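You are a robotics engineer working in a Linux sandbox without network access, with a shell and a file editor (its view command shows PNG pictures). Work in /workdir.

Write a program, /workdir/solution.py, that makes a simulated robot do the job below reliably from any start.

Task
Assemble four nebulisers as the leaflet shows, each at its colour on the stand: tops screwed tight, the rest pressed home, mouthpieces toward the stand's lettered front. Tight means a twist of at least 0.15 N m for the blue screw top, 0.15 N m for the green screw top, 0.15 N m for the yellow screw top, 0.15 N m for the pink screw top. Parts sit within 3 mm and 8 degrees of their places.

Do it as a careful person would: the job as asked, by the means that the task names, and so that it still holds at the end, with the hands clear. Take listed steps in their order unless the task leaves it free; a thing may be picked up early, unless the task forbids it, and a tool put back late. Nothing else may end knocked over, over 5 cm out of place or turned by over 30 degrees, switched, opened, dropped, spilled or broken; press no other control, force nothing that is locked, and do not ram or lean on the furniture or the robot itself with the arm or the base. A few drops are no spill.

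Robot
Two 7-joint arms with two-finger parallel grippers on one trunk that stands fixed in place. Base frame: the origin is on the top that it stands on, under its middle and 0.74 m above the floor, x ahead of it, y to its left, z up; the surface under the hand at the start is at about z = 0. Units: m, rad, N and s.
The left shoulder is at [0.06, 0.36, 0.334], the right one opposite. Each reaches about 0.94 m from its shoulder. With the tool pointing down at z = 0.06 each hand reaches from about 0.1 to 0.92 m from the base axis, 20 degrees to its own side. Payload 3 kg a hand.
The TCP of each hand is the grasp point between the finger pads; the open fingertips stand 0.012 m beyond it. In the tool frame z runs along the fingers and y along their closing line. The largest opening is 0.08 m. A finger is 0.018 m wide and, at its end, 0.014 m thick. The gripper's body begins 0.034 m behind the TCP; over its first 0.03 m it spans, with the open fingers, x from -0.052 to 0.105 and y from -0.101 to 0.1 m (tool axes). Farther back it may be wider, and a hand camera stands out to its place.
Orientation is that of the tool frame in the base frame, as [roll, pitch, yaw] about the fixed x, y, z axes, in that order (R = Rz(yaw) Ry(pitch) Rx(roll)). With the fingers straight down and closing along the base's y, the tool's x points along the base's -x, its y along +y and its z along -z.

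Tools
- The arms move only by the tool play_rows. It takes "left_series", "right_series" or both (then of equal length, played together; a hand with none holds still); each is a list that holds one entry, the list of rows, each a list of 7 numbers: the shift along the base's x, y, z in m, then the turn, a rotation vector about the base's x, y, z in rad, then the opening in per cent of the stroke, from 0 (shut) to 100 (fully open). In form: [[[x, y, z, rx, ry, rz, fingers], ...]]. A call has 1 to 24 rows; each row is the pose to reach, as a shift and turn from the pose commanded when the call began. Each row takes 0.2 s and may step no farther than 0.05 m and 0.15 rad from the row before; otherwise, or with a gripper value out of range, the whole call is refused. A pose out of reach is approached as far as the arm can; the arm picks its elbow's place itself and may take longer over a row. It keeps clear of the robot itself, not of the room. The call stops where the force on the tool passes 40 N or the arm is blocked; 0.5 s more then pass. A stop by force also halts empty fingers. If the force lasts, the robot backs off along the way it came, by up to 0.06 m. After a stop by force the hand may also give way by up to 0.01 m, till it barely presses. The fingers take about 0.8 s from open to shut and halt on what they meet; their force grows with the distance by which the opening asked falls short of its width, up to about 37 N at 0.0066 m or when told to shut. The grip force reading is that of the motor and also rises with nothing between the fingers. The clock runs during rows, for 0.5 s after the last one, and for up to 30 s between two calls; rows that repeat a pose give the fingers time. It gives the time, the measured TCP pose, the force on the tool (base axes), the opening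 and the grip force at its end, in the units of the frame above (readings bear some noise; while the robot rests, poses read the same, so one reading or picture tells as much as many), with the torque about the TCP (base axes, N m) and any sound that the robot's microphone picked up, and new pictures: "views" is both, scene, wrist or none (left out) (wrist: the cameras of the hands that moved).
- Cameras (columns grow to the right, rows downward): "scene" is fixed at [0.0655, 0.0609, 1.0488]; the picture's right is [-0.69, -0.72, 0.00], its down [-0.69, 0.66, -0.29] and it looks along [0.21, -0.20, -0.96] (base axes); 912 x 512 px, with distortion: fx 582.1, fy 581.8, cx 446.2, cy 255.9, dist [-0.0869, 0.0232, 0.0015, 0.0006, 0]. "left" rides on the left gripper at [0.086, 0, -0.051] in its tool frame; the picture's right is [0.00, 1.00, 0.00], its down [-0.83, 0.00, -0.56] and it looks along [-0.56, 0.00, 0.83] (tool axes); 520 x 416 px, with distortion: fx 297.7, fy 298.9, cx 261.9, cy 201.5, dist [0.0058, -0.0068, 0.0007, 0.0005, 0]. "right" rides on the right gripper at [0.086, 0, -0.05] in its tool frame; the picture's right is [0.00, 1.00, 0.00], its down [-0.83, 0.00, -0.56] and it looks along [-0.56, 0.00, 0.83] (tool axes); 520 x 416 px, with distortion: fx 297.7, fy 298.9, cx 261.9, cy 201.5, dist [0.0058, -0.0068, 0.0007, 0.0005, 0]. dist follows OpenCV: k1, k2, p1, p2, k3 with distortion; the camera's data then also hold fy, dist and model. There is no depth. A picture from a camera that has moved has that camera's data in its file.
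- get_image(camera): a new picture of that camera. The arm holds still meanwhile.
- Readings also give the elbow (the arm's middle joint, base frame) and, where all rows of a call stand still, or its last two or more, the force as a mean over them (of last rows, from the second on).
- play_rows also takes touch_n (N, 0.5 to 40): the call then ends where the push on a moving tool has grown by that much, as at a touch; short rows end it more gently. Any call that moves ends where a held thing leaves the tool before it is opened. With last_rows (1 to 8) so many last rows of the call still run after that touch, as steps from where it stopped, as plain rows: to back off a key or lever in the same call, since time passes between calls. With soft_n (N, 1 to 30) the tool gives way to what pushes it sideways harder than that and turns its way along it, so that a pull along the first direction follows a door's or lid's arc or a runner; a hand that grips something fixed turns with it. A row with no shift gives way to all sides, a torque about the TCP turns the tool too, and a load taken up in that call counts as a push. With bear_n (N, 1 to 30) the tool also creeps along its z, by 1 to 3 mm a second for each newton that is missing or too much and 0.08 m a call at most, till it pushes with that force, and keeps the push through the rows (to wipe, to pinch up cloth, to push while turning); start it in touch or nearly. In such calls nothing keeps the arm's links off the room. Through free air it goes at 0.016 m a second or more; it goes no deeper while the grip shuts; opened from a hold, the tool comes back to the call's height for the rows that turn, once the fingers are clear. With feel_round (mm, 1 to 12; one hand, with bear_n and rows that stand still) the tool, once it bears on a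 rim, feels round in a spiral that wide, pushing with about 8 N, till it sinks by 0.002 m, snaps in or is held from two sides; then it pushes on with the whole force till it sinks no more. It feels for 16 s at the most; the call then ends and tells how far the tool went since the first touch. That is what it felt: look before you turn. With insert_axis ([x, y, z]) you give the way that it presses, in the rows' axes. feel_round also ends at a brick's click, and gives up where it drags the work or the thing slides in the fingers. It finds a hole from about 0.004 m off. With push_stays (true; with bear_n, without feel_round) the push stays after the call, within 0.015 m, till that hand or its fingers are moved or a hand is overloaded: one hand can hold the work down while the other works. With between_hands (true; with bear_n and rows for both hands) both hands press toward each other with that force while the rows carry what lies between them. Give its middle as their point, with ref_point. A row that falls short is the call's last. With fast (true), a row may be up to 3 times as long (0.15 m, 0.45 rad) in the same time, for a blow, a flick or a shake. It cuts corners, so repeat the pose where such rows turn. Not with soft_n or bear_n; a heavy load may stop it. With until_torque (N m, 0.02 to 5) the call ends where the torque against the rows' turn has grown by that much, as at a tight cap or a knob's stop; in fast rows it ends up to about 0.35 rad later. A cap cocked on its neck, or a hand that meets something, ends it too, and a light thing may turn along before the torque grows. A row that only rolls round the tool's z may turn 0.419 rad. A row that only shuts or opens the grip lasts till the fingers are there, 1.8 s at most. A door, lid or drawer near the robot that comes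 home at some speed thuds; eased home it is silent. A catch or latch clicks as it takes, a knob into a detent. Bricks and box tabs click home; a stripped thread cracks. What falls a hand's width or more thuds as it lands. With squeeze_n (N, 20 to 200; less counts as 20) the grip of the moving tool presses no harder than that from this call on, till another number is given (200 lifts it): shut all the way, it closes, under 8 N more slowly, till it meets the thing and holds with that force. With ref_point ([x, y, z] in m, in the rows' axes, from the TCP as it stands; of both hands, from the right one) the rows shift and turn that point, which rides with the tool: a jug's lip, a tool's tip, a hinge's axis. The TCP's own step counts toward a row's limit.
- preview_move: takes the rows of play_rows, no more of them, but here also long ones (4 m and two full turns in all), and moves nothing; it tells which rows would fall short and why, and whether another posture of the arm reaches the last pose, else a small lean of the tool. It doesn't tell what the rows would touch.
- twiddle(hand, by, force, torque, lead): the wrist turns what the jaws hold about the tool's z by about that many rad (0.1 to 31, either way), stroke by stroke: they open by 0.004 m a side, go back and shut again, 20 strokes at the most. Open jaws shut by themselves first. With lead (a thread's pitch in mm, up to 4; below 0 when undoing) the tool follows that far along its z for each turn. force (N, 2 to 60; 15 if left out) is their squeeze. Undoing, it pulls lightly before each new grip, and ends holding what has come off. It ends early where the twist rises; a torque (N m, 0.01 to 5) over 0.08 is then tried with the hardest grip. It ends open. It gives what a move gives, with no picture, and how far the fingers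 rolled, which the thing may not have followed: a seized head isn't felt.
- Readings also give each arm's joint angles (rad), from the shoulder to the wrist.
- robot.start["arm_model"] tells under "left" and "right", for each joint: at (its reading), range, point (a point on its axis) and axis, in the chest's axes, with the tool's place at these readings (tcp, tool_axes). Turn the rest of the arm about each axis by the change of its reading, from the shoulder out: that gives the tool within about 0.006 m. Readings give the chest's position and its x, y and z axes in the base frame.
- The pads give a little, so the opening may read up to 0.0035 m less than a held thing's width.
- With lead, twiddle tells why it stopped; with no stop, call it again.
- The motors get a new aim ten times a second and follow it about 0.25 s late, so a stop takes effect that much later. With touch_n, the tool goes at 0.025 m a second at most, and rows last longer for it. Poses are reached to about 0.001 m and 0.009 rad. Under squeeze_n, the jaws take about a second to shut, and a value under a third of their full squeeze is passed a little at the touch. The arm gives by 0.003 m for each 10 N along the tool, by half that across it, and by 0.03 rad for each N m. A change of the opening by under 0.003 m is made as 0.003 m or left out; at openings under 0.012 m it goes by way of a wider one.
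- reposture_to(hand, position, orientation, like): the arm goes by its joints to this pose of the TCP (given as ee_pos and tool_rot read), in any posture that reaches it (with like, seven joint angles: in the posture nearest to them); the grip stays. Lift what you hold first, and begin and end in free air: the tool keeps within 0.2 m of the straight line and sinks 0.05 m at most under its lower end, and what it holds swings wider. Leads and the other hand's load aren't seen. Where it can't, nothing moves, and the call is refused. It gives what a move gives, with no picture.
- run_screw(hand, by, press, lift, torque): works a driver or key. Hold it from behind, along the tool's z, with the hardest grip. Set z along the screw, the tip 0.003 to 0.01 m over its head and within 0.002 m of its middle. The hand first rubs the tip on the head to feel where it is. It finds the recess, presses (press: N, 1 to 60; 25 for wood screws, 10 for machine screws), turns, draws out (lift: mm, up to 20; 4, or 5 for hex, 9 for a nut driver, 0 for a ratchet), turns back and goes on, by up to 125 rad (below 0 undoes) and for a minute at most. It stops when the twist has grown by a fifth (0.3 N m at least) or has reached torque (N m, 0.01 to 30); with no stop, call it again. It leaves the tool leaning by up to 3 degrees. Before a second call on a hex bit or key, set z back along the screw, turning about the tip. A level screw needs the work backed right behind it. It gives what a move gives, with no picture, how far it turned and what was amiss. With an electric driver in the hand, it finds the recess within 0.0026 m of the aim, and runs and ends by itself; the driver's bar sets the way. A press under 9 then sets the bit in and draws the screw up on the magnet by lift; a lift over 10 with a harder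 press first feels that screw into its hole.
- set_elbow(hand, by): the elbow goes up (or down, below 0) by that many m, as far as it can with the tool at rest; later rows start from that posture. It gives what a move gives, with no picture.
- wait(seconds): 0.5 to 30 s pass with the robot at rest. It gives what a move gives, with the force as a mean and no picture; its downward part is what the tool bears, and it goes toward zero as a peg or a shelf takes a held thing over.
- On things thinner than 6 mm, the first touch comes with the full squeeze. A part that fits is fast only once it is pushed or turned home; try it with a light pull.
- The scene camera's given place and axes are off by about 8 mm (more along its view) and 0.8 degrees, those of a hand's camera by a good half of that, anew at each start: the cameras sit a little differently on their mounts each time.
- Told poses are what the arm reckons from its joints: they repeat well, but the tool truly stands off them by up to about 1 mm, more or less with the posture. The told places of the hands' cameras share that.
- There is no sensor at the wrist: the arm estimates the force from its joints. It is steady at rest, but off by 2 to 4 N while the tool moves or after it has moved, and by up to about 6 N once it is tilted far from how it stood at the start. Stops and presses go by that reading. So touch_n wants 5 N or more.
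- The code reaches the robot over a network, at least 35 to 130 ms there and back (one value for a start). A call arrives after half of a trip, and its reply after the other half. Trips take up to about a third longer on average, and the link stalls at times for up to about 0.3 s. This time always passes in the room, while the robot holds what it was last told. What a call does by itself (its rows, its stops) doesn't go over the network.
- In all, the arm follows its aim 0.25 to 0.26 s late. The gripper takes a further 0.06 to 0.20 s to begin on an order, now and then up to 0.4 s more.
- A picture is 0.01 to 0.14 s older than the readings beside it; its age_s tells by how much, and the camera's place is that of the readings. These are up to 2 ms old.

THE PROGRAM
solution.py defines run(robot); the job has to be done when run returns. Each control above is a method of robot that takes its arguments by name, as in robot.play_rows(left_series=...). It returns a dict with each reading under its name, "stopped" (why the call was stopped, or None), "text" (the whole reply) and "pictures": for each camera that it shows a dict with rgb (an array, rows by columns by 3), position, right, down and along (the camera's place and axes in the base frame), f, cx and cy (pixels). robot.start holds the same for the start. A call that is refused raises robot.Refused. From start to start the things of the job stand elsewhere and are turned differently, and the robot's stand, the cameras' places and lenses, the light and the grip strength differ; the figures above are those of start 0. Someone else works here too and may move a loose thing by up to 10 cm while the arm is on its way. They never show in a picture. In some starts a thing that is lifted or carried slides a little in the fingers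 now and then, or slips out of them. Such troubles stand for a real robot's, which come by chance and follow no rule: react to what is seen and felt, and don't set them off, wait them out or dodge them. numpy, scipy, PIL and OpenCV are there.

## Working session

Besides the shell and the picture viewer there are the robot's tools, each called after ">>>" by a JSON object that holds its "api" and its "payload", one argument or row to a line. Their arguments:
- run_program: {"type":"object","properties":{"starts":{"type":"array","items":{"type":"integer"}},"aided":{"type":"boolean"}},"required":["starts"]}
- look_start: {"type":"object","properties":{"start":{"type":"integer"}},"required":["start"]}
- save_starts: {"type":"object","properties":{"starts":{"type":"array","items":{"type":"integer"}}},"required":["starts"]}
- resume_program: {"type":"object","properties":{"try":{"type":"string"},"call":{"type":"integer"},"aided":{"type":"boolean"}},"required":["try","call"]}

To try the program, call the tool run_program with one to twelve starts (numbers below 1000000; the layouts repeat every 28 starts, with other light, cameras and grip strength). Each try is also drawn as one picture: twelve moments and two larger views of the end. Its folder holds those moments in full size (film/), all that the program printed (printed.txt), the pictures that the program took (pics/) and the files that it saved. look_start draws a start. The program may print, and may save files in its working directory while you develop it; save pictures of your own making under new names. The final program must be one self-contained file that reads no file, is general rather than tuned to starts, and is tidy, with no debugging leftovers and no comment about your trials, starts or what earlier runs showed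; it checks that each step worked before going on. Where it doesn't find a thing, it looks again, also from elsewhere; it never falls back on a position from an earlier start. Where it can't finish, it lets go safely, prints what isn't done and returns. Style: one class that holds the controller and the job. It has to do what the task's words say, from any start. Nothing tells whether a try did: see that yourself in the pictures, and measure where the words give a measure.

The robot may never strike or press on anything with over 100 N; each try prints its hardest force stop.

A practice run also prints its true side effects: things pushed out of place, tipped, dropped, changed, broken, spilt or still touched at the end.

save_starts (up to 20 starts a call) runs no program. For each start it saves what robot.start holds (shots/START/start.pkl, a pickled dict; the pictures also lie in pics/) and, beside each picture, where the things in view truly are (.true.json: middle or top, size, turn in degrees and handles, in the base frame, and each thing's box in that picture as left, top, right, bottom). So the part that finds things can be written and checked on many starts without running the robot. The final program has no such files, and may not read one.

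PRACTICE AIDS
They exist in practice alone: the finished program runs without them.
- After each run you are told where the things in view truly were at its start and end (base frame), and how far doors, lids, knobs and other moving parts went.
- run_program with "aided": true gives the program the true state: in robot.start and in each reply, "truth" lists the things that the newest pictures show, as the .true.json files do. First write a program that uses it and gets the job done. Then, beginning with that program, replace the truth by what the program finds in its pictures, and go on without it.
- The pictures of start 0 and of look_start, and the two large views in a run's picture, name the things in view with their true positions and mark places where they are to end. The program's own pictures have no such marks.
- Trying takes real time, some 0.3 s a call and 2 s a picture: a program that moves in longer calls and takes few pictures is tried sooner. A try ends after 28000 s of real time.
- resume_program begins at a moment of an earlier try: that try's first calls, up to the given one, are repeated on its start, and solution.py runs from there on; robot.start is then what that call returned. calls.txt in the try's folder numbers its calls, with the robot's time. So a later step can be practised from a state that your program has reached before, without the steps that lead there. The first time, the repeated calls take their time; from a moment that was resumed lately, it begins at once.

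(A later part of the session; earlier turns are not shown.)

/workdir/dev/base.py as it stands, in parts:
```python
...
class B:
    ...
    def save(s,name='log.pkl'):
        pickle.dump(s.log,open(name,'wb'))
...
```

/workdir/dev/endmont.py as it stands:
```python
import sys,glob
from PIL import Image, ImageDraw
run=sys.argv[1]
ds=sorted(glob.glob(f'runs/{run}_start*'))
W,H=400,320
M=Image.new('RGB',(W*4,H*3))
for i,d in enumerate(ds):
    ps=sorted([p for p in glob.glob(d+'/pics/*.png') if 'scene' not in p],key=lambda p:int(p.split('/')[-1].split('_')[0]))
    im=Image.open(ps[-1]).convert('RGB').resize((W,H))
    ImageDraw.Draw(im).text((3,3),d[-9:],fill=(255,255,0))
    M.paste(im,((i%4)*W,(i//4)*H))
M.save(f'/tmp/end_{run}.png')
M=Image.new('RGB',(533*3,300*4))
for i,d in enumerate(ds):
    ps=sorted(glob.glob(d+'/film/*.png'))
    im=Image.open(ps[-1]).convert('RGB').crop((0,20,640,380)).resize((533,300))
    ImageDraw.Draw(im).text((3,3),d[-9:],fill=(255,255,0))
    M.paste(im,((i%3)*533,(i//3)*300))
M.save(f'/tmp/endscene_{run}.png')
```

View /tmp/end_041.png

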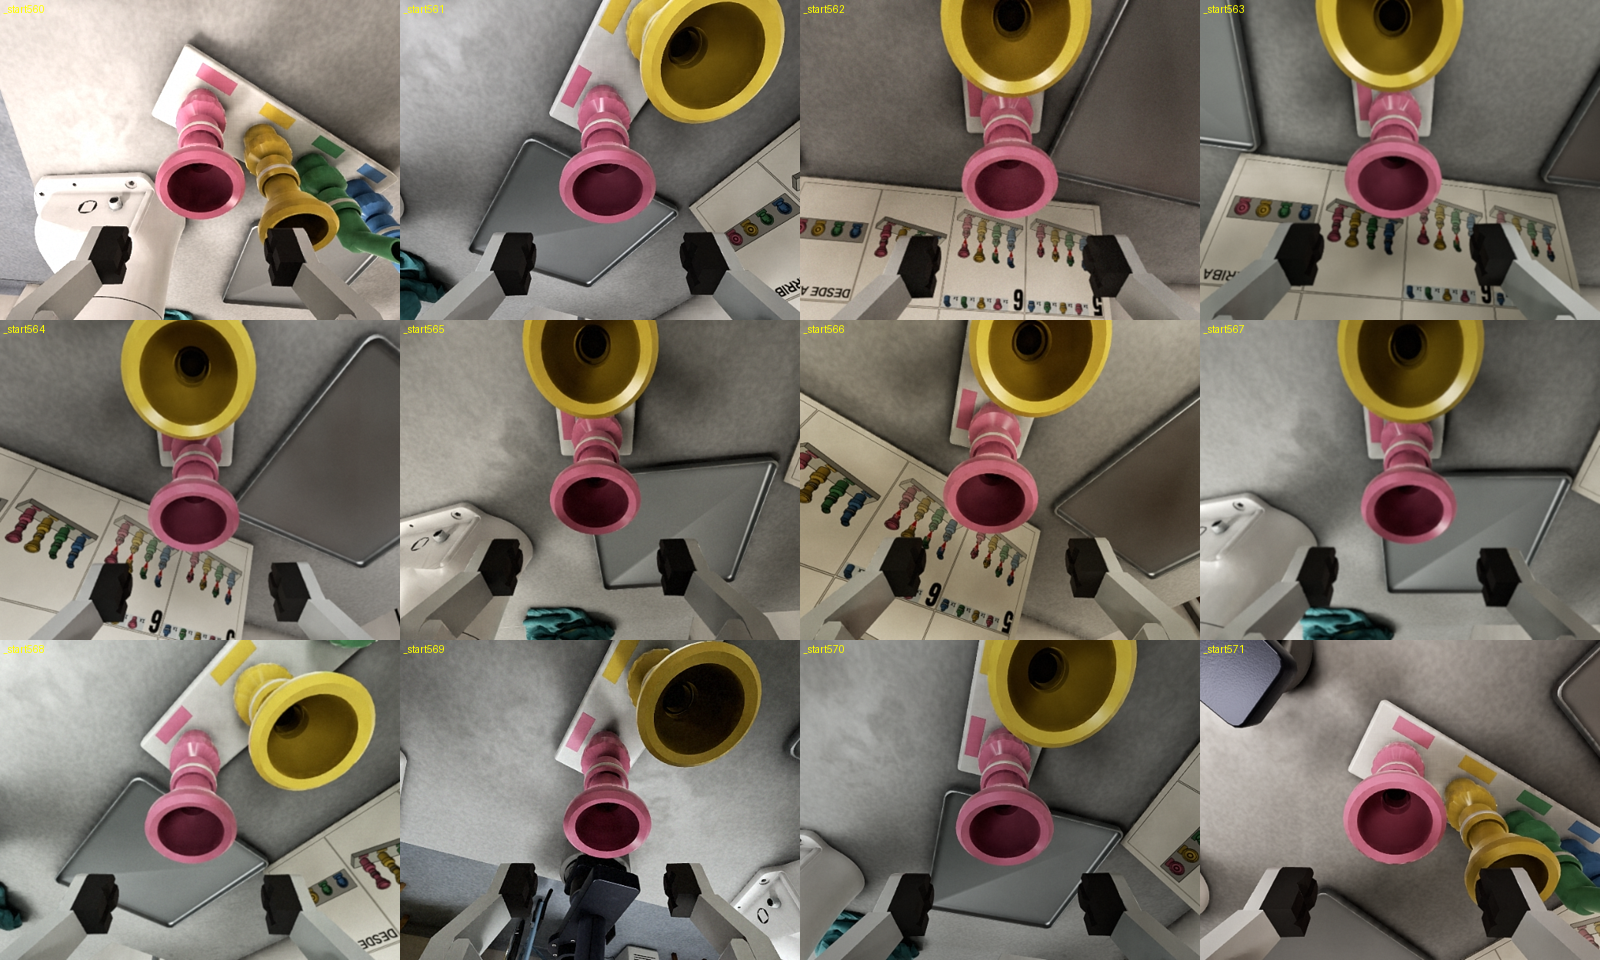

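View /tmp/endscene_041.png

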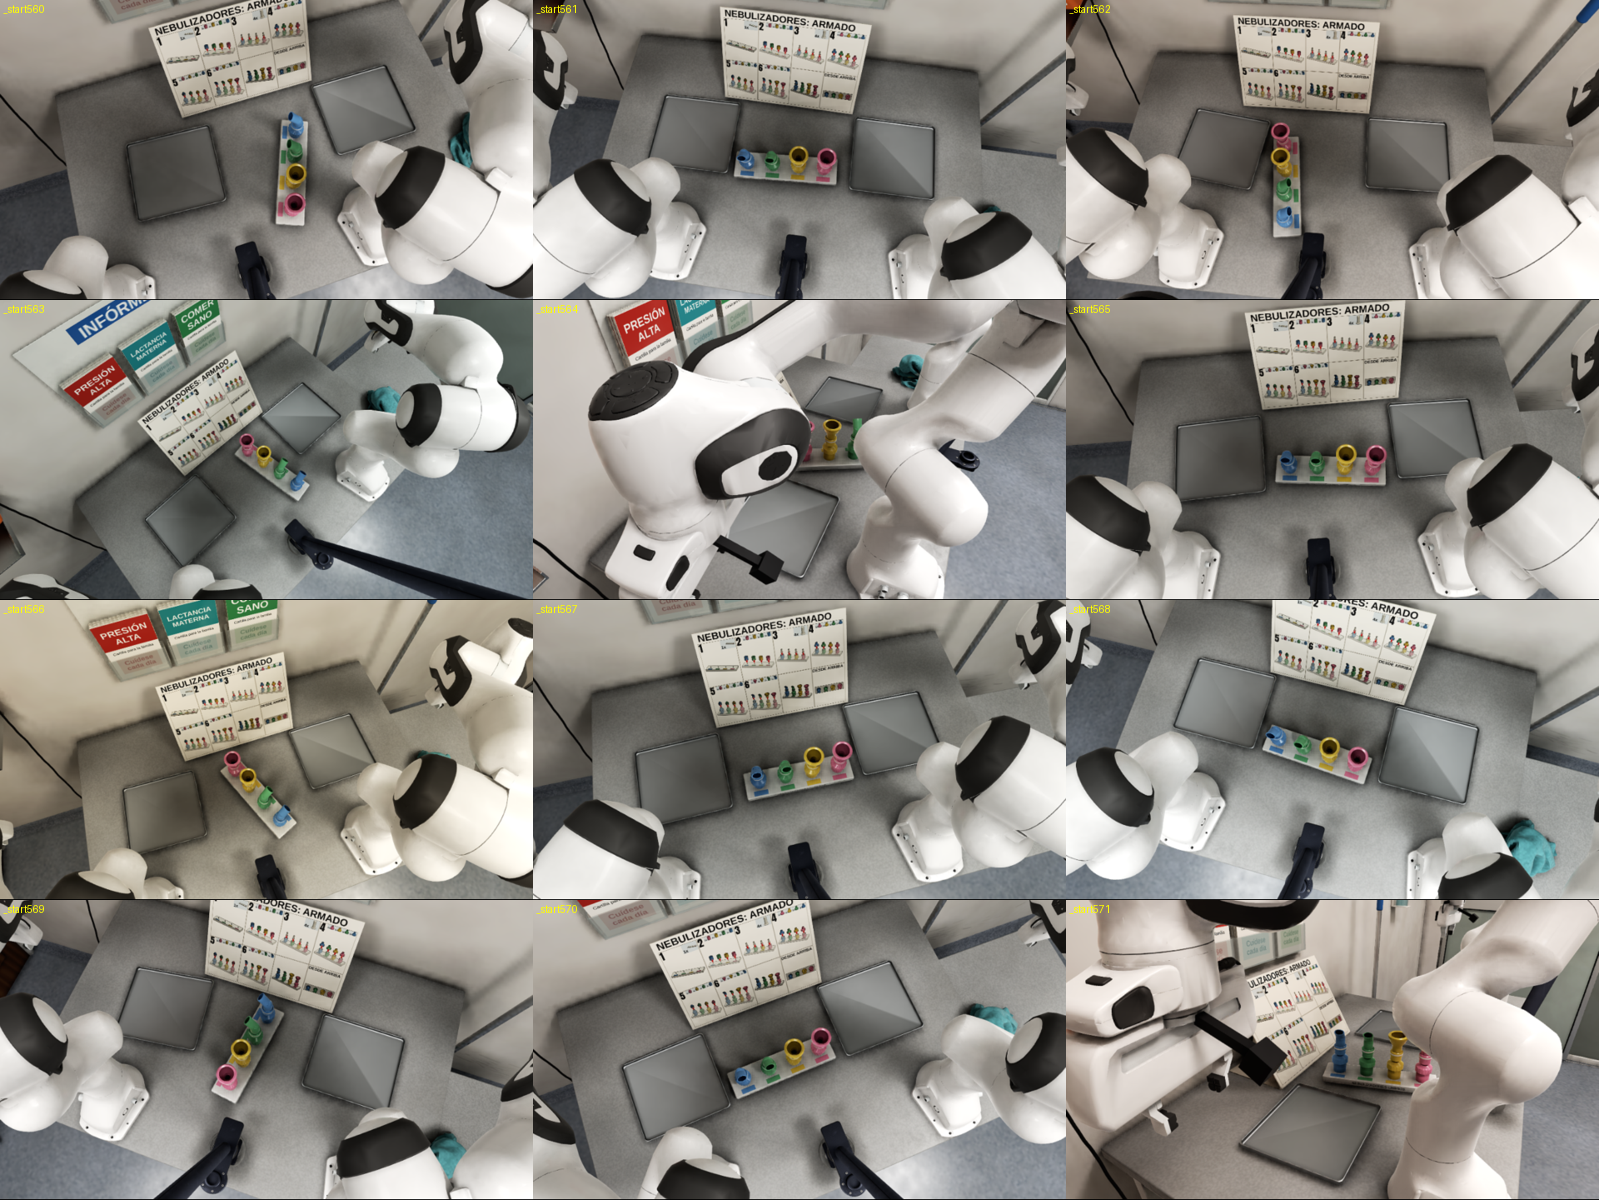

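```bash
cd /workdir; python3 - <<'E'
import glob
from PIL import Image, ImageDraw
d='runs/041_start564'
ps=sorted([p for p in glob.glob(d+'/pics/*.png')],key=lambda p:int(p.split('/')[-1].split('_')[0]))[-20:]
M=Image.new('RGB',(320*5,256*4))
for i,p in enumerate(ps):
    im=Image.open(p).convert('RGB').resize((320,256)); ImageDraw.Draw(im).text((3,3),p.split('/')[-1],fill=(255,255,0)); M.paste(im,((i%5)*320,(i//5)*256))
M.save('/tmp/m564.png')
E
```

```text
(no output)
```

View /tmp/m564.png

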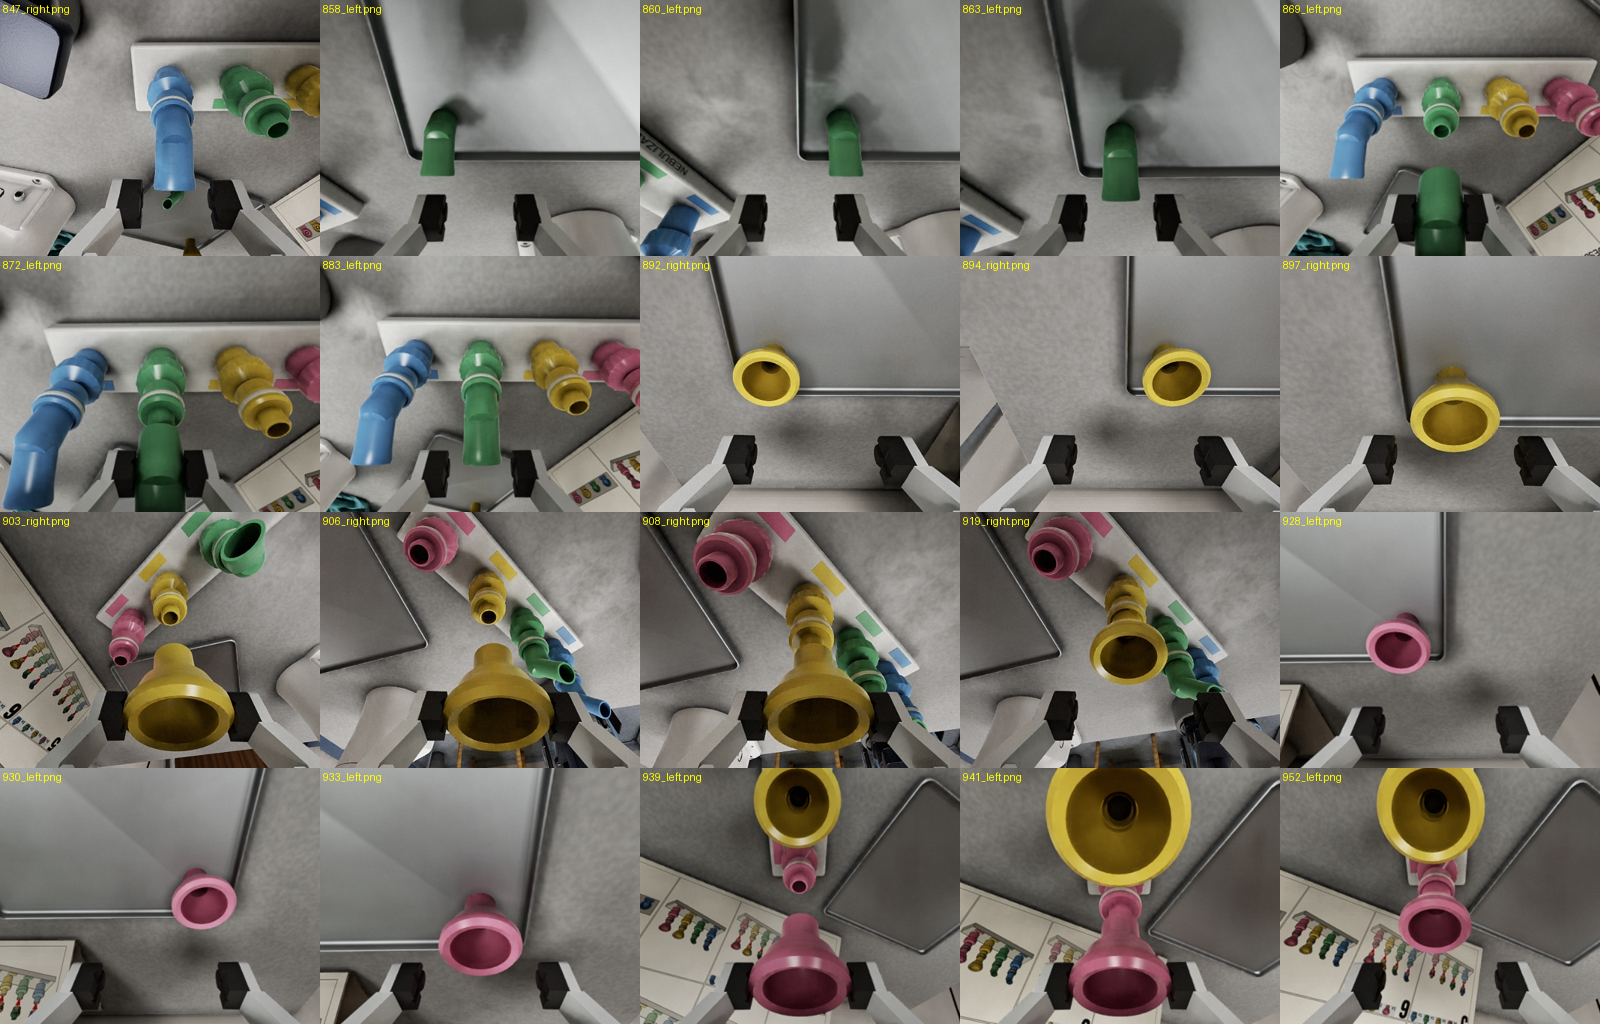

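>>> {"api": "run_program", "payload": {
  "starts": [1412,1413,1414,1415,1416,1417,1418,1419,1420,1421,1422,1423]
}}

```text
start 1412: the program ran to its end; ended at 1449 s after 815 calls; force stops 1, the hardest at 45 N; side effects: none; picture: runs/042_start1412/film.png
truly, at the start (base frame, m): nebuliser stand middle [0.264, -0.018, 0.017], turned -178.0 degrees; jet cone middle [0.223, -0.341, 0.019], turned 157.0 degrees; jet cone middle [0.27, 0.452, 0.023], turned -96.0 degrees; jet cone middle [0.355, -0.355, 0.023], turned -90.0 degrees; jet cone middle [0.333, 0.326, 0.023], turned -96.0 degrees; blue nebuliser cup middle [0.339, 0.386, 0.025], turned -96.0 degrees; blue screw top middle [0.413, 0.378, 0.024], turned -96.0 degrees; blue valve chamber middle [0.43, -0.175, 0.024], turned -90.0 degrees; blue mouthpiece middle [0.251, 0.334, 0.03], turned -96.0 degrees; green nebuliser cup middle [0.355, -0.235, 0.025], turned -90.0 degrees; green screw top middle [0.43, -0.295, 0.024], turned -90.0 degrees; green valve chamber middle [0.327, 0.266, 0.024], turned -96.0 degrees; green mouthpiece middle [0.273, -0.175, 0.03], turned -90.0 degrees; yellow nebuliser cup middle [0.407, 0.319, 0.025], turned -96.0 degrees; yellow screw top middle [0.264, 0.393, 0.024], turned -96.0 degrees; yellow valve chamber middle [0.355, -0.175, 0.024], turned -90.0 degrees
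truly, at the end (base frame, m): nebuliser stand middle [0.263, -0.019, 0.017], turned -178.0 degrees; blue nebuliser cup middle [0.377, -0.017, 0.043], turned 157.0 degrees; blue screw top middle [0.377, -0.017, 0.072], turned 111.0 degrees; blue valve chamber middle [0.377, -0.017, 0.097], turned 92.0 degrees; blue mouthpiece middle [0.377, -0.01, 0.13], turned -177.0 degrees; green screw top middle [0.301, -0.02, 0.072], turned 141.0 degrees; green valve chamber middle [0.301, -0.02, 0.097], turned -136.0 degrees; green mouthpiece middle [0.301, -0.012, 0.13], turned -178.0 degrees; yellow nebuliser cup middle [0.225, -0.022, 0.043], turned 55.0 degrees; yellow screw top middle [0.225, -0.022, 0.072], turned 101.0 degrees; yellow valve chamber middle [0.225, -0.022, 0.097], turned 167.0 degrees; yellow infant mask middle [0.225, -0.022, 0.127], turned 92.0 degrees; pink screw top middle [0.149, -0.025, 0.072], turned -165.0 degrees; pink valve chamber middle [0.149, -0.025, 0.097], turned 131.0 degrees; pink infant mask middle [0.149, -0.025, 0.127], turned 84.0 degrees; teal pyjama top middle [0.14, -0.564, 0.031], its own corners (two of the hem, then the upper outer ends) [[0.07, -0.567, 0.002], [0.131, -0.566, 0.002], [0.17, -0.661, 0.001], [0.083, -0.484, 0.005]], the middle of its top edge [0.224, -0.563, 0.003], 19% lying open

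start 1413: the program ran to its end; ended at 1617 s after 889 calls; force stops 0; side effects: none; picture: runs/042_start1413/film.png
truly, at the start (base frame, m): nebuliser stand middle [0.287, -0.043, 0.017], turned -90.0 degrees; jet cone middle [0.173, -0.467, 0.019], turned -156.0 degrees; jet cone middle [0.249, 0.365, 0.023], turned -84.0 degrees; jet cone middle [0.355, -0.455, 0.023], turned -90.0 degrees; jet cone middle [0.337, 0.255, 0.023], turned -84.0 degrees; blue nebuliser cup middle [0.331, 0.314, 0.025], turned -84.0 degrees; blue screw top middle [0.405, 0.323, 0.024], turned -84.0 degrees; blue valve chamber middle [0.43, -0.275, 0.024], turned -90.0 degrees; blue mouthpiece middle [0.255, 0.245, 0.03], turned -84.0 degrees; green nebuliser cup middle [0.355, -0.335, 0.025], turned -90.0 degrees; green screw top middle [0.43, -0.395, 0.024], turned -90.0 degrees; green valve chamber middle [0.344, 0.195, 0.024], turned -84.0 degrees; green mouthpiece middle [0.265, -0.268, 0.017], turned -52.0 degrees; yellow nebuliser cup middle [0.412, 0.263, 0.025], turned -84.0 degrees; yellow screw top middle [0.256, 0.306, 0.024], turned -84.0 degrees; yellow valve chamber middle [0.355, -0.275, 0.024], turned -90.0 degrees
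truly, at the end (base frame, m): nebuliser stand middle [0.286, -0.044, 0.017], turned -90.0 degrees; blue screw top middle [0.288, 0.07, 0.072], turned 137.0 degrees; blue valve chamber middle [0.288, 0.07, 0.097], turned -135.0 degrees; blue mouthpiece middle [0.281, 0.07, 0.13], turned -90.0 degrees; green screw top middle [0.288, -0.006, 0.072], turned -179.0 degrees; green valve chamber middle [0.288, -0.006, 0.097], turned -173.0 degrees; green mouthpiece middle [0.28, -0.006, 0.13], turned -91.0 degrees; yellow screw top middle [0.287, -0.082, 0.072], turned -99.0 degrees; yellow valve chamber middle [0.287, -0.082, 0.097], turned 15.0 degrees; yellow infant mask middle [0.287, -0.082, 0.127], turned -165.0 degrees; pink nebuliser cup middle [0.287, -0.158, 0.043], turned 129.0 degrees; pink screw top middle [0.287, -0.158, 0.072], turned -104.0 degrees; pink valve chamber middle [0.287, -0.158, 0.097], turned -155.0 degrees; pink infant mask middle [0.287, -0.158, 0.127], turned -171.0 degrees; teal pyjama top middle [0.14, -0.664, 0.031], its own corners (two of the hem, then the upper outer ends) [[0.07, -0.667, 0.002], [0.131, -0.666, 0.002], [0.17, -0.761, 0.001], [0.083, -0.584, 0.005]], the middle of its top edge [0.224, -0.663, 0.003], 19% lying open; rinsed parts tray middle [0.355, -0.365, 0.007], turned -90.0 degrees

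start 1414: the program ran to its end; ended at 1487 s after 858 calls; force stops 1, the hardest at 40 N; side effects: none; picture: runs/042_start1414/film.png
truly, at the start (base frame, m): nebuliser stand middle [0.285, -0.052, 0.017], turned -102.0 degrees; jet cone middle [0.206, -0.428, 0.019], turned 32.0 degrees; jet cone middle [0.253, 0.363, 0.023], turned -87.0 degrees; jet cone middle [0.355, -0.455, 0.023], turned -90.0 degrees; jet cone middle [0.335, 0.248, 0.023], turned -87.0 degrees; blue nebuliser cup middle [0.331, 0.308, 0.025], turned -87.0 degrees; blue screw top middle [0.406, 0.312, 0.024], turned -87.0 degrees; blue valve chamber middle [0.43, -0.275, 0.024], turned -90.0 degrees; blue mouthpiece middle [0.253, 0.243, 0.03], turned -87.0 degrees; green nebuliser cup middle [0.355, -0.335, 0.025], turned -90.0 degrees; green screw top middle [0.43, -0.395, 0.024], turned -90.0 degrees; green valve chamber middle [0.338, 0.188, 0.024], turned -87.0 degrees; green mouthpiece middle [0.273, -0.275, 0.03], turned -90.0 degrees; yellow nebuliser cup middle [0.41, 0.252, 0.025], turned -87.0 degrees; yellow screw top middle [0.256, 0.303, 0.024], turned -87.0 degrees; yellow valve chamber middle [0.355, -0.275, 0.024], turned -90.0 degrees
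truly, at the end (base frame, m): nebuliser stand middle [0.283, -0.053, 0.017], turned -102.0 degrees; blue nebuliser cup middle [0.309, 0.058, 0.043], turned -171.0 degrees; blue screw top middle [0.309, 0.058, 0.072], turned 145.0 degrees; blue valve chamber middle [0.309, 0.058, 0.097], turned -132.0 degrees; blue mouthpiece middle [0.302, 0.06, 0.13], turned -102.0 degrees; green screw top middle [0.293, -0.016, 0.072], turned -179.0 degrees; green valve chamber middle [0.293, -0.016, 0.097], turned 171.0 degrees; green mouthpiece middle [0.286, -0.015, 0.13], turned -102.0 degrees; yellow screw top middle [0.277, -0.09, 0.072], turned 4.0 degrees; yellow valve chamber middle [0.277, -0.09, 0.097], turned -177.0 degrees; yellow infant mask middle [0.277, -0.09, 0.127], turned -162.0 degrees; pink screw top middle [0.261, -0.165, 0.072], turned -114.0 degrees; pink valve chamber middle [0.261, -0.165, 0.097], turned 7.0 degrees; pink infant mask middle [0.261, -0.165, 0.127], turned 172.0 degrees; teal pyjama top middle [0.14, -0.664, 0.031], its own corners (two of the hem, then the upper outer ends) [[0.07, -0.667, 0.002], [0.131, -0.666, 0.002], [0.17, -0.761, 0.001], [0.083, -0.584, 0.005]], the middle of its top edge [0.224, -0.663, 0.003], 19% lying open; rinsed parts tray middle [0.355, -0.365, 0.007], turned -90.0 degrees

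start 1415: the program ran to its end; ended at 1571 s after 864 calls; force stops 0; side effects: none; picture: runs/042_start1415/film.png
truly, at the start (base frame, m): nebuliser stand middle [0.291, 0.024, 0.017], turned 0.0 degrees; jet cone middle [0.251, -0.403, 0.023], turned 138.0 degrees; jet cone middle [0.267, 0.334, 0.023], turned -87.0 degrees; jet cone middle [0.355, -0.455, 0.023], turned -90.0 degrees; jet cone middle [0.347, 0.218, 0.023], turned -87.0 degrees; blue nebuliser cup middle [0.344, 0.278, 0.025], turned -87.0 degrees; blue screw top middle [0.419, 0.281, 0.024], turned -87.0 degrees; blue valve chamber middle [0.43, -0.275, 0.024], turned -90.0 degrees; blue mouthpiece middle [0.265, 0.214, 0.03], turned -87.0 degrees; green nebuliser cup middle [0.355, -0.335, 0.025], turned -90.0 degrees; green screw top middle [0.43, -0.395, 0.024], turned -90.0 degrees; green valve chamber middle [0.35, 0.158, 0.024], turned -87.0 degrees; green mouthpiece middle [0.273, -0.275, 0.03], turned -90.0 degrees; yellow nebuliser cup middle [0.422, 0.221, 0.025], turned -87.0 degrees; yellow screw top middle [0.27, 0.274, 0.024], turned -87.0 degrees; yellow valve chamber middle [0.355, -0.275, 0.024], turned -90.0 degrees
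truly, at the end (base frame, m): nebuliser stand middle [0.288, 0.023, 0.017], turned 1.0 degrees; blue screw top middle [0.174, 0.023, 0.072], turned 60.0 degrees; blue valve chamber middle [0.174, 0.023, 0.097], turned -90.0 degrees; blue mouthpiece middle [0.174, 0.016, 0.13], turned 0.0 degrees; green screw top middle [0.25, 0.024, 0.072], turned -156.0 degrees; green valve chamber middle [0.25, 0.024, 0.097], turned -86.0 degrees; green mouthpiece middle [0.25, 0.017, 0.13], turned 1.0 degrees; yellow nebuliser cup middle [0.326, 0.025, 0.043], turned -116.0 degrees; yellow screw top middle [0.326, 0.025, 0.072], turned -144.0 degrees; yellow valve chamber middle [0.326, 0.025, 0.097], turned -89.0 degrees; yellow infant mask middle [0.326, 0.025, 0.127], turned -44.0 degrees; pink nebuliser cup middle [0.402, 0.027, 0.043], turned 143.0 degrees; pink screw top middle [0.402, 0.027, 0.072], turned -50.0 degrees; pink valve chamber middle [0.402, 0.027, 0.097], turned -85.0 degrees; pink infant mask middle [0.402, 0.027, 0.127], turned -86.0 degrees; teal pyjama top middle [0.14, -0.664, 0.031], its own corners (two of the hem, then the upper outer ends) [[0.07, -0.667, 0.002], [0.131, -0.666, 0.002], [0.17, -0.761, 0.001], [0.083, -0.584, 0.005]], the middle of its top edge [0.225, -0.663, 0.003], 19% lying open

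start 1416: the program ran to its end; ended at 1512 s after 846 calls; force stops 0; side effects: none; picture: runs/042_start1416/film.png
truly, at the start (base frame, m): nebuliser stand middle [0.234, 0.066, 0.017], turned 18.0 degrees; jet cone middle [0.255, -0.358, 0.023], turned 100.0 degrees; jet cone middle [0.264, 0.415, 0.023], turned -91.0 degrees; jet cone middle [0.345, -0.416, 0.023], turned -91.0 degrees; jet cone middle [0.337, 0.294, 0.023], turned -91.0 degrees; blue nebuliser cup middle [0.338, 0.354, 0.025], turned -91.0 degrees; blue screw top middle [0.413, 0.353, 0.024], turned -91.0 degrees; blue valve chamber middle [0.423, -0.237, 0.024], turned -91.0 degrees; blue mouthpiece middle [0.254, 0.295, 0.03], turned -91.0 degrees; green nebuliser cup middle [0.347, -0.296, 0.025], turned -91.0 degrees; green screw top middle [0.421, -0.357, 0.024], turned -91.0 degrees; green valve chamber middle [0.336, 0.234, 0.024], turned -91.0 degrees; green mouthpiece middle [0.266, -0.235, 0.03], turned -91.0 degrees; yellow nebuliser cup middle [0.412, 0.293, 0.025], turned -91.0 degrees; yellow screw top middle [0.263, 0.355, 0.024], turned -91.0 degrees; yellow valve chamber middle [0.348, -0.236, 0.024], turned -91.0 degrees
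truly, at the end (base frame, m): nebuliser stand middle [0.234, 0.066, 0.017], turned 18.0 degrees; blue screw top middle [0.125, 0.034, 0.072], turned 51.0 degrees; blue valve chamber middle [0.125, 0.034, 0.097], turned 62.0 degrees; blue mouthpiece middle [0.127, 0.027, 0.13], turned 18.0 degrees; green nebuliser cup middle [0.197, 0.057, 0.043], turned -60.0 degrees; green screw top middle [0.197, 0.057, 0.072], turned -134.0 degrees; green valve chamber middle [0.197, 0.057, 0.097], turned -59.0 degrees; green mouthpiece middle [0.2, 0.05, 0.13], turned 17.0 degrees; yellow nebuliser cup middle [0.27, 0.08, 0.043], turned -77.0 degrees; yellow screw top middle [0.27, 0.08, 0.072], turned -91.0 degrees; yellow valve chamber middle [0.27, 0.08, 0.097], turned -73.0 degrees; yellow infant mask middle [0.27, 0.08, 0.127], turned -74.0 degrees; pink nebuliser cup middle [0.342, 0.103, 0.043], turned -78.0 degrees; pink screw top middle [0.342, 0.103, 0.072], turned -61.0 degrees; pink valve chamber middle [0.342, 0.103, 0.097], turned -84.0 degrees; pink infant mask middle [0.342, 0.103, 0.127], turned -74.0 degrees

start 1417: the program ran to its end; ended at 1512 s after 853 calls; force stops 0; side effects: none; picture: runs/042_start1417/film.png
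truly, at the start (base frame, m): nebuliser stand middle [0.236, -0.052, 0.017], turned 137.0 degrees; jet cone middle [0.28, -0.41, 0.023], turned -94.0 degrees; jet cone middle [0.256, 0.37, 0.023], turned -84.0 degrees; jet cone middle [0.355, -0.455, 0.023], turned -90.0 degrees; jet cone middle [0.344, 0.259, 0.023], turned -84.0 degrees; blue nebuliser cup middle [0.337, 0.318, 0.025], turned -84.0 degrees; blue screw top middle [0.412, 0.326, 0.024], turned -84.0 degrees; blue valve chamber middle [0.43, -0.275, 0.024], turned -90.0 degrees; blue mouthpiece middle [0.262, 0.25, 0.03], turned -84.0 degrees; green nebuliser cup middle [0.355, -0.335, 0.025], turned -90.0 degrees; green screw top middle [0.43, -0.395, 0.024], turned -90.0 degrees; green valve chamber middle [0.35, 0.199, 0.024], turned -84.0 degrees; green mouthpiece middle [0.273, -0.275, 0.03], turned -90.0 degrees; yellow nebuliser cup middle [0.418, 0.267, 0.025], turned -84.0 degrees; yellow screw top middle [0.263, 0.31, 0.024], turned -84.0 degrees; yellow valve chamber middle [0.355, -0.275, 0.024], turned -90.0 degrees
truly, at the end (base frame, m): nebuliser stand middle [0.236, -0.052, 0.017], turned 137.0 degrees; blue nebuliser cup middle [0.318, -0.132, 0.043], turned 154.0 degrees; blue screw top middle [0.318, -0.132, 0.072], turned 81.0 degrees; blue valve chamber middle [0.318, -0.132, 0.097], turned 46.0 degrees; blue mouthpiece middle [0.323, -0.126, 0.13], turned 136.0 degrees; green screw top middle [0.263, -0.08, 0.072], turned 18.0 degrees; green valve chamber middle [0.263, -0.08, 0.097], turned 99.0 degrees; green mouthpiece middle [0.268, -0.074, 0.13], turned 137.0 degrees; yellow screw top middle [0.207, -0.028, 0.072], turned -23.0 degrees; yellow valve chamber middle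 [0.207, -0.028, 0.097], turned -13.0 degrees; yellow infant mask middle [0.207, -0.028, 0.127], turned 47.0 degrees; pink nebuliser cup middle [0.152, 0.024, 0.043], turned -42.0 degrees; pink screw top middle [0.152, 0.024, 0.072], turned 126.0 degrees; pink valve chamber middle [0.152, 0.024, 0.097], turned -143.0 degrees; pink infant mask middle [0.152, 0.024, 0.127], turned 83.0 degrees; teal pyjama top middle [0.14, -0.664, 0.031], its own corners (two of the hem, then the upper outer ends) [[0.07, -0.667, 0.002], [0.131, -0.666, 0.002], [0.17, -0.761, 0.001], [0.083, -0.584, 0.005]], the middle of its top edge [0.224, -0.663, 0.003], 19% lying open

start 1418: the program ran to its end; ended at 1511 s after 870 calls; force stops 1, the hardest at 47 N; side effects: none; picture: runs/042_start1418/film.png
truly, at the start (base frame, m): nebuliser stand middle [0.272, -0.002, 0.017], turned 176.0 degrees; jet cone middle [0.197, -0.447, 0.019], turned 175.0 degrees; jet cone middle [0.271, 0.348, 0.023], turned -93.0 degrees; jet cone middle [0.355, -0.455, 0.023], turned -90.0 degrees; jet cone middle [0.339, 0.223, 0.023], turned -93.0 degrees; blue nebuliser cup middle [0.343, 0.283, 0.025], turned -93.0 degrees; blue screw top middle [0.418, 0.279, 0.024], turned -93.0 degrees; blue valve chamber middle [0.43, -0.275, 0.024], turned -90.0 degrees; blue mouthpiece middle [0.257, 0.228, 0.03], turned -93.0 degrees; green nebuliser cup middle [0.355, -0.335, 0.025], turned -90.0 degrees; green screw top middle [0.43, -0.395, 0.024], turned -90.0 degrees; green valve chamber middle [0.336, 0.164, 0.024], turned -93.0 degrees; green mouthpiece middle [0.273, -0.275, 0.03], turned -90.0 degrees; yellow nebuliser cup middle [0.414, 0.219, 0.025], turned -93.0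 degrees; yellow screw top middle [0.268, 0.288, 0.024], turned -93.0 degrees; yellow valve chamber middle [0.355, -0.275, 0.024], turned -90.0 degrees
truly, at the end (base frame, m): nebuliser stand middle [0.271, -0.002, 0.017], turned 176.0 degrees; blue nebuliser cup middle [0.384, -0.013, 0.043], turned 105.0 degrees; blue screw top middle [0.384, -0.013, 0.072], turned 30.0 degrees; blue valve chamber middle [0.384, -0.013, 0.097], turned 85.0 degrees; blue mouthpiece middle [0.385, -0.005, 0.13], turned 174.0 degrees; green nebuliser cup middle [0.309, -0.007, 0.043], turned -20.0 degrees; green screw top middle [0.309, -0.007, 0.072], turned -143.0 degrees; green valve chamber middle [0.309, -0.007, 0.097], turned -159.0 degrees; green mouthpiece middle [0.309, 0.001, 0.13], turned 176.0 degrees; yellow screw top middle [0.233, -0.001, 0.072], turned -140.0 degrees; yellow valve chamber middle [0.233, -0.001, 0.097], turned -20.0 degrees; yellow infant mask middle [0.233, -0.001, 0.127], turned 86.0 degrees; pink nebuliser cup middle [0.157, 0.005, 0.043], turned -147.0 degrees; pink screw top middle [0.157, 0.005, 0.072], turned 155.0 degrees; pink valve chamber middle [0.157, 0.005, 0.097], turned -172.0 degrees; pink infant mask middle [0.157, 0.005, 0.127], turned 82.0 degrees

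start 1419: the program ran to its end; ended at 1624 s after 916 calls; force stops 0; side effects: none; picture: runs/042_start1419/film.png
truly, at the start (base frame, m): nebuliser stand middle [0.279, 0.062, 0.017], turned -89.0 degrees; jet cone middle [0.261, -0.374, 0.023], turned -152.0 degrees; jet cone middle [0.28, 0.455, 0.023], turned -90.0 degrees; jet cone middle [0.355, -0.355, 0.023], turned -90.0 degrees; jet cone middle [0.355, 0.335, 0.023], turned -90.0 degrees; blue nebuliser cup middle [0.355, 0.395, 0.025], turned -90.0 degrees; blue screw top middle [0.43, 0.395, 0.024], turned -90.0 degrees; blue valve chamber middle [0.43, -0.175, 0.024], turned -90.0 degrees; blue mouthpiece middle [0.273, 0.335, 0.03], turned -90.0 degrees; green nebuliser cup middle [0.355, -0.235, 0.025], turned -90.0 degrees; green screw top middle [0.43, -0.295, 0.024], turned -90.0 degrees; green valve chamber middle [0.355, 0.275, 0.024], turned -90.0 degrees; green mouthpiece middle [0.273, -0.175, 0.03], turned -90.0 degrees; yellow nebuliser cup middle [0.43, 0.335, 0.025], turned -90.0 degrees; yellow screw top middle [0.28, 0.395, 0.024], turned -90.0 degrees; yellow valve chamber middle [0.355, -0.175, 0.024], turned -90.0 degrees
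truly, at the end (base frame, m): nebuliser stand middle [0.277, 0.062, 0.017], turned -88.0 degrees; blue nebuliser cup middle [0.275, 0.176, 0.043], turned 177.0 degrees; blue screw top middle [0.275, 0.176, 0.072], turned -124.0 degrees; blue valve chamber middle [0.275, 0.176, 0.097], turned -119.0 degrees; blue mouthpiece middle [0.268, 0.175, 0.13], turned -88.0 degrees; green nebuliser cup middle [0.278, 0.1, 0.043], turned -73.0 degrees; green screw top middle [0.278, 0.1, 0.072], turned 144.0 degrees; green valve chamber middle [0.278, 0.1, 0.097], turned -178.0 degrees; green mouthpiece middle [0.27, 0.099, 0.13], turned -88.0 degrees; yellow nebuliser cup middle [0.28, 0.024, 0.043], turned 152.0 degrees; yellow screw top middle [0.28, 0.024, 0.072], turned 153.0 degrees; yellow valve chamber middle [0.28, 0.024, 0.097], turned -89.0 degrees; yellow infant mask middle [0.28, 0.024, 0.127], turned -134.0 degrees; pink nebuliser cup middle [0.282, -0.052, 0.043], turned -178.0 degrees; pink screw top middle [0.282, -0.052, 0.072], turned 127.0 degrees; pink valve chamber middle [0.282, -0.052, 0.097], turned -163.0 degrees
green cup: a part slipped out of the fingers

start 1420: the program ran to its end; ended at 1550 s after 867 calls; force stops 1, the hardest at 40 N; side effects: none; picture: runs/042_start1420/film.png
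truly, at the start (base frame, m): nebuliser stand middle [0.286, -0.01, 0.017], turned -167.0 degrees; jet cone middle [0.263, -0.121, 0.019], turned 43.0 degrees; jet cone middle [0.268, 0.411, 0.023], turned -95.0 degrees; jet cone middle [0.355, -0.355, 0.023], turned -90.0 degrees; jet cone middle [0.332, 0.285, 0.023], turned -95.0 degrees; blue nebuliser cup middle [0.337, 0.344, 0.025], turned -95.0 degrees; blue screw top middle [0.412, 0.338, 0.024], turned -95.0 degrees; blue valve chamber middle [0.43, -0.175, 0.024], turned -90.0 degrees; blue mouthpiece middle [0.25, 0.292, 0.03], turned -95.0 degrees; green nebuliser cup middle [0.355, -0.235, 0.025], turned -90.0 degrees; green screw top middle [0.43, -0.295, 0.024], turned -90.0 degrees; green valve chamber middle [0.327, 0.225, 0.024], turned -95.0 degrees; green mouthpiece middle [0.273, -0.175, 0.03], turned -90.0 degrees; yellow nebuliser cup middle [0.407, 0.278, 0.025], turned -95.0 degrees; yellow screw top middle [0.263, 0.351, 0.024], turned -95.0 degrees; yellow valve chamber middle [0.355, -0.175, 0.024], turned -90.0 degrees
truly, at the end (base frame, m): nebuliser stand middle [0.286, -0.01, 0.017], turned -167.0 degrees; blue nebuliser cup middle [0.397, 0.015, 0.043], turned -166.0 degrees; blue screw top middle [0.397, 0.015, 0.072], turned 58.0 degrees; blue valve chamber middle [0.397, 0.015, 0.097], turned 103.0 degrees; blue mouthpiece middle [0.396, 0.022, 0.13], turned -167.0 degrees; green nebuliser cup middle [0.323, -0.003, 0.043], turned -120.0 degrees; green screw top middle [0.323, -0.003, 0.072], turned 158.0 degrees; green valve chamber middle [0.323, -0.003, 0.097], turned -80.0 degrees; green mouthpiece middle [0.322, 0.004, 0.13], turned -166.0 degrees; yellow screw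 top middle [0.249, -0.02, 0.072], turned -70.0 degrees; yellow valve chamber middle [0.249, -0.02, 0.097], turned 179.0 degrees; yellow infant mask middle [0.249, -0.02, 0.127], turned 103.0 degrees; pink screw top middle [0.175, -0.038, 0.072], turned -177.0 degrees; pink valve chamber middle [0.175, -0.038, 0.097], turned -83.0 degrees; pink infant mask middle [0.175, -0.038, 0.127], turned 98.0 degrees; teal pyjama top middle [0.14, -0.564, 0.031], its own corners (two of the hem, then the upper outer ends) [[0.07, -0.567, 0.002], [0.131, -0.566, 0.002], [0.17, -0.661, 0.001], [0.083, -0.484, 0.005]], the middle of its top edge [0.224, -0.563, 0.003], 19% lying open

start 1421: the program ran to its end; ended at 1587 s after 950 calls; force stops 0; side effects: none; picture: runs/042_start1421/film.png
truly, at the start (base frame, m): nebuliser stand middle [0.287, 0.044, 0.017], turned -110.0 degrees; jet cone middle [0.189, -0.367, 0.019], turned 60.0 degrees; jet cone middle [0.265, 0.45, 0.023], turned -92.0 degrees; jet cone middle [0.355, -0.355, 0.023], turned -90.0 degrees; jet cone middle [0.336, 0.328, 0.023], turned -92.0 degrees; blue nebuliser cup middle [0.338, 0.387, 0.025], turned -92.0 degrees; blue screw top middle [0.412, 0.385, 0.024], turned -92.0 degrees; blue valve chamber middle [0.43, -0.175, 0.024], turned -90.0 degrees; blue mouthpiece middle [0.253, 0.33, 0.03], turned -92.0 degrees; green nebuliser cup middle [0.355, -0.235, 0.025], turned -90.0 degrees; green screw top middle [0.43, -0.295, 0.024], turned -90.0 degrees; green valve chamber middle [0.334, 0.268, 0.024], turned -92.0 degrees; green mouthpiece middle [0.273, -0.175, 0.03], turned -90.0 degrees; yellow nebuliser cup middle [0.41, 0.325, 0.025], turned -92.0 degrees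; yellow screw top middle [0.263, 0.39, 0.024], turned -92.0 degrees; yellow valve chamber middle [0.355, -0.175, 0.024], turned -90.0 degrees
truly, at the end (base frame, m): nebuliser stand middle [0.285, 0.044, 0.017], turned -110.0 degrees; blue nebuliser cup middle [0.326, 0.15, 0.043], turned 178.0 degrees; blue screw top middle [0.326, 0.15, 0.072], turned 131.0 degrees; blue valve chamber middle [0.326, 0.15, 0.097], turned -126.0 degrees; blue mouthpiece middle [0.319, 0.153, 0.13], turned -110.0 degrees; green nebuliser cup middle [0.3, 0.079, 0.043], turned -52.0 degrees; green screw top middle [0.3, 0.079, 0.072], turned 162.0 degrees; green valve chamber middle [0.3, 0.079, 0.097], turned -172.0 degrees; green mouthpiece middle [0.293, 0.082, 0.13], turned -110.0 degrees; yellow nebuliser cup middle [0.274, 0.008, 0.043], turned 111.0 degrees; yellow screw top middle [0.274, 0.008, 0.072], turned 110.0 degrees; yellow valve chamber middle [0.274, 0.008, 0.097], turned -110.0 degrees; yellow infant mask middle [0.274, 0.008, 0.127], turned -140.0 degrees; pink nebuliser cup middle [0.248, -0.064, 0.043], turned -115.0 degrees; pink screw top middle [0.248, -0.064, 0.072], turned -21.0 degrees; pink valve chamber middle [0.248, -0.064, 0.097], turned -126.0 degrees
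blue cup: a part is not where it was

start 1422: the program ran to its end; ended at 1620 s after 915 calls; force stops 0; side effects: none; picture: runs/042_start1422/film.png
truly, at the start (base frame, m): nebuliser stand middle [0.289, 0.068, 0.017], turned 29.0 degrees; jet cone middle [0.294, -0.335, 0.023], turned -153.0 degrees; jet cone middle [0.274, 0.457, 0.023], turned -94.0 degrees; jet cone middle [0.355, -0.355, 0.023], turned -90.0 degrees; jet cone middle [0.341, 0.332, 0.023], turned -94.0 degrees; blue nebuliser cup middle [0.345, 0.392, 0.025], turned -94.0 degrees; blue screw top middle [0.42, 0.387, 0.024], turned -94.0 degrees; blue valve chamber middle [0.43, -0.175, 0.024], turned -90.0 degrees; blue mouthpiece middle [0.259, 0.337, 0.03], turned -94.0 degrees; green nebuliser cup middle [0.355, -0.235, 0.025], turned -90.0 degrees; green screw top middle [0.43, -0.295, 0.024], turned -90.0 degrees; green valve chamber middle [0.338, 0.272, 0.024], turned -94.0 degrees; green mouthpiece middle [0.293, -0.159, 0.017], turned -56.0 degrees; yellow nebuliser cup middle [0.416, 0.327, 0.025], turned -94.0 degrees; yellow screw top middle [0.271, 0.397, 0.024], turned -94.0 degrees; yellow valve chamber middle [0.355, -0.175, 0.024], turned -90.0 degrees
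truly, at the end (base frame, m): nebuliser stand middle [0.288, 0.067, 0.017], turned 30.0 degrees; blue screw top middle [0.188, 0.012, 0.072], turned 8.0 degrees; blue valve chamber middle [0.188, 0.012, 0.097], turned -30.0 degrees; blue mouthpiece middle [0.191, 0.006, 0.13], turned 30.0 degrees; green nebuliser cup middle [0.254, 0.05, 0.043], turned -95.0 degrees; green screw top middle [0.254, 0.05, 0.072], turned -90.0 degrees; green valve chamber middle [0.254, 0.05, 0.097], turned -108.0 degrees; green mouthpiece middle [0.257, 0.043, 0.13], turned 30.0 degrees; yellow nebuliser cup middle [0.32, 0.087, 0.043], turned 40.0 degrees; yellow screw top middle [0.32, 0.087, 0.072], turned -109.0 degrees; yellow valve chamber middle [0.32, 0.087, 0.097], turned -60.0 degrees; yellow infant mask middle [0.32, 0.087, 0.127], turned -60.0 degrees; pink nebuliser cup middle [0.386, 0.125, 0.043], turned 107.0 degrees; pink screw top middle [0.386, 0.125, 0.072], turned -101.0 degrees; pink valve chamber middle [0.386, 0.125, 0.097], turned -64.0 degrees; pink infant mask middle [0.386, 0.125, 0.127], turned -64.0 degrees
green mouthpiece: a part is not where it was

start 1423: the program ran to its end; ended at 1717 s after 926 calls; force stops 0; side effects: none; picture: runs/042_start1423/film.png
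truly, at the start (base frame, m): nebuliser stand middle [0.277, 0.051, 0.017], turned 162.0 degrees; jet cone middle [0.273, 0.409, 0.023], turned -97.0 degrees; jet cone middle [0.355, -0.355, 0.023], turned -90.0 degrees; jet cone middle [0.334, 0.281, 0.023], turned -97.0 degrees; blue nebuliser cup middle [0.341, 0.341, 0.025], turned -97.0 degrees; blue screw top middle [0.415, 0.332, 0.024], turned -97.0 degrees; blue valve chamber middle [0.43, -0.175, 0.024], turned -90.0 degrees; blue mouthpiece middle [0.252, 0.291, 0.03], turned -97.0 degrees; green nebuliser cup middle [0.355, -0.235, 0.025], turned -90.0 degrees; green screw top middle [0.43, -0.295, 0.024], turned -90.0 degrees; green valve chamber middle [0.327, 0.222, 0.024], turned -97.0 degrees; green mouthpiece middle [0.273, -0.175, 0.03], turned -90.0 degrees; yellow nebuliser cup middle [0.408, 0.273, 0.025], turned -97.0 degrees; yellow screw top middle [0.266, 0.35, 0.024], turned -97.0 degrees; yellow valve chamber middle [0.355, -0.175, 0.024], turned -90.0 degrees; yellow infant mask middle [0.43, -0.355, 0.027], turned -90.0 degrees
truly, at the end (base frame, m): nebuliser stand middle [0.276, 0.052, 0.017], turned 162.0 degrees; blue nebuliser cup middle [0.384, 0.014, 0.043], turned -173.0 degrees; blue screw top middle [0.384, 0.014, 0.072], turned 36.0 degrees; blue valve chamber middle [0.384, 0.014, 0.097], turned 72.0 degrees; blue mouthpiece middle [0.386, 0.022, 0.13], turned 162.0 degrees; green nebuliser cup middle [0.312, 0.038, 0.043], turned 27.0 degrees; green screw top middle [0.312, 0.038, 0.072], turned 30.0 degrees; green valve chamber middle [0.312, 0.038, 0.097], turned 126.0 degrees; green mouthpiece middle [0.314, 0.045, 0.13], turned 161.0 degrees; yellow screw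 top middle [0.24, 0.062, 0.072], turned -61.0 degrees; yellow valve chamber middle [0.24, 0.062, 0.097], turned 72.0 degrees; yellow infant mask middle [0.24, 0.062, 0.127], turned -78.0 degrees; pink nebuliser cup middle [0.168, 0.086, 0.043], turned -135.0 degrees; pink screw top middle [0.168, 0.086, 0.072], turned -88.0 degrees; pink valve chamber middle [0.168, 0.086, 0.097], turned 153.0 degrees; pink infant mask middle [0.168, 0.086, 0.127], turned -132.0 degrees
pink cone: a part is not where it was
```

```bash
cd /workdir; python3 dev/endmont.py 042; md5sum solution.py
```

```text
1f93f129b6d04640a68a9b26d87b8dcb  solution.py
```

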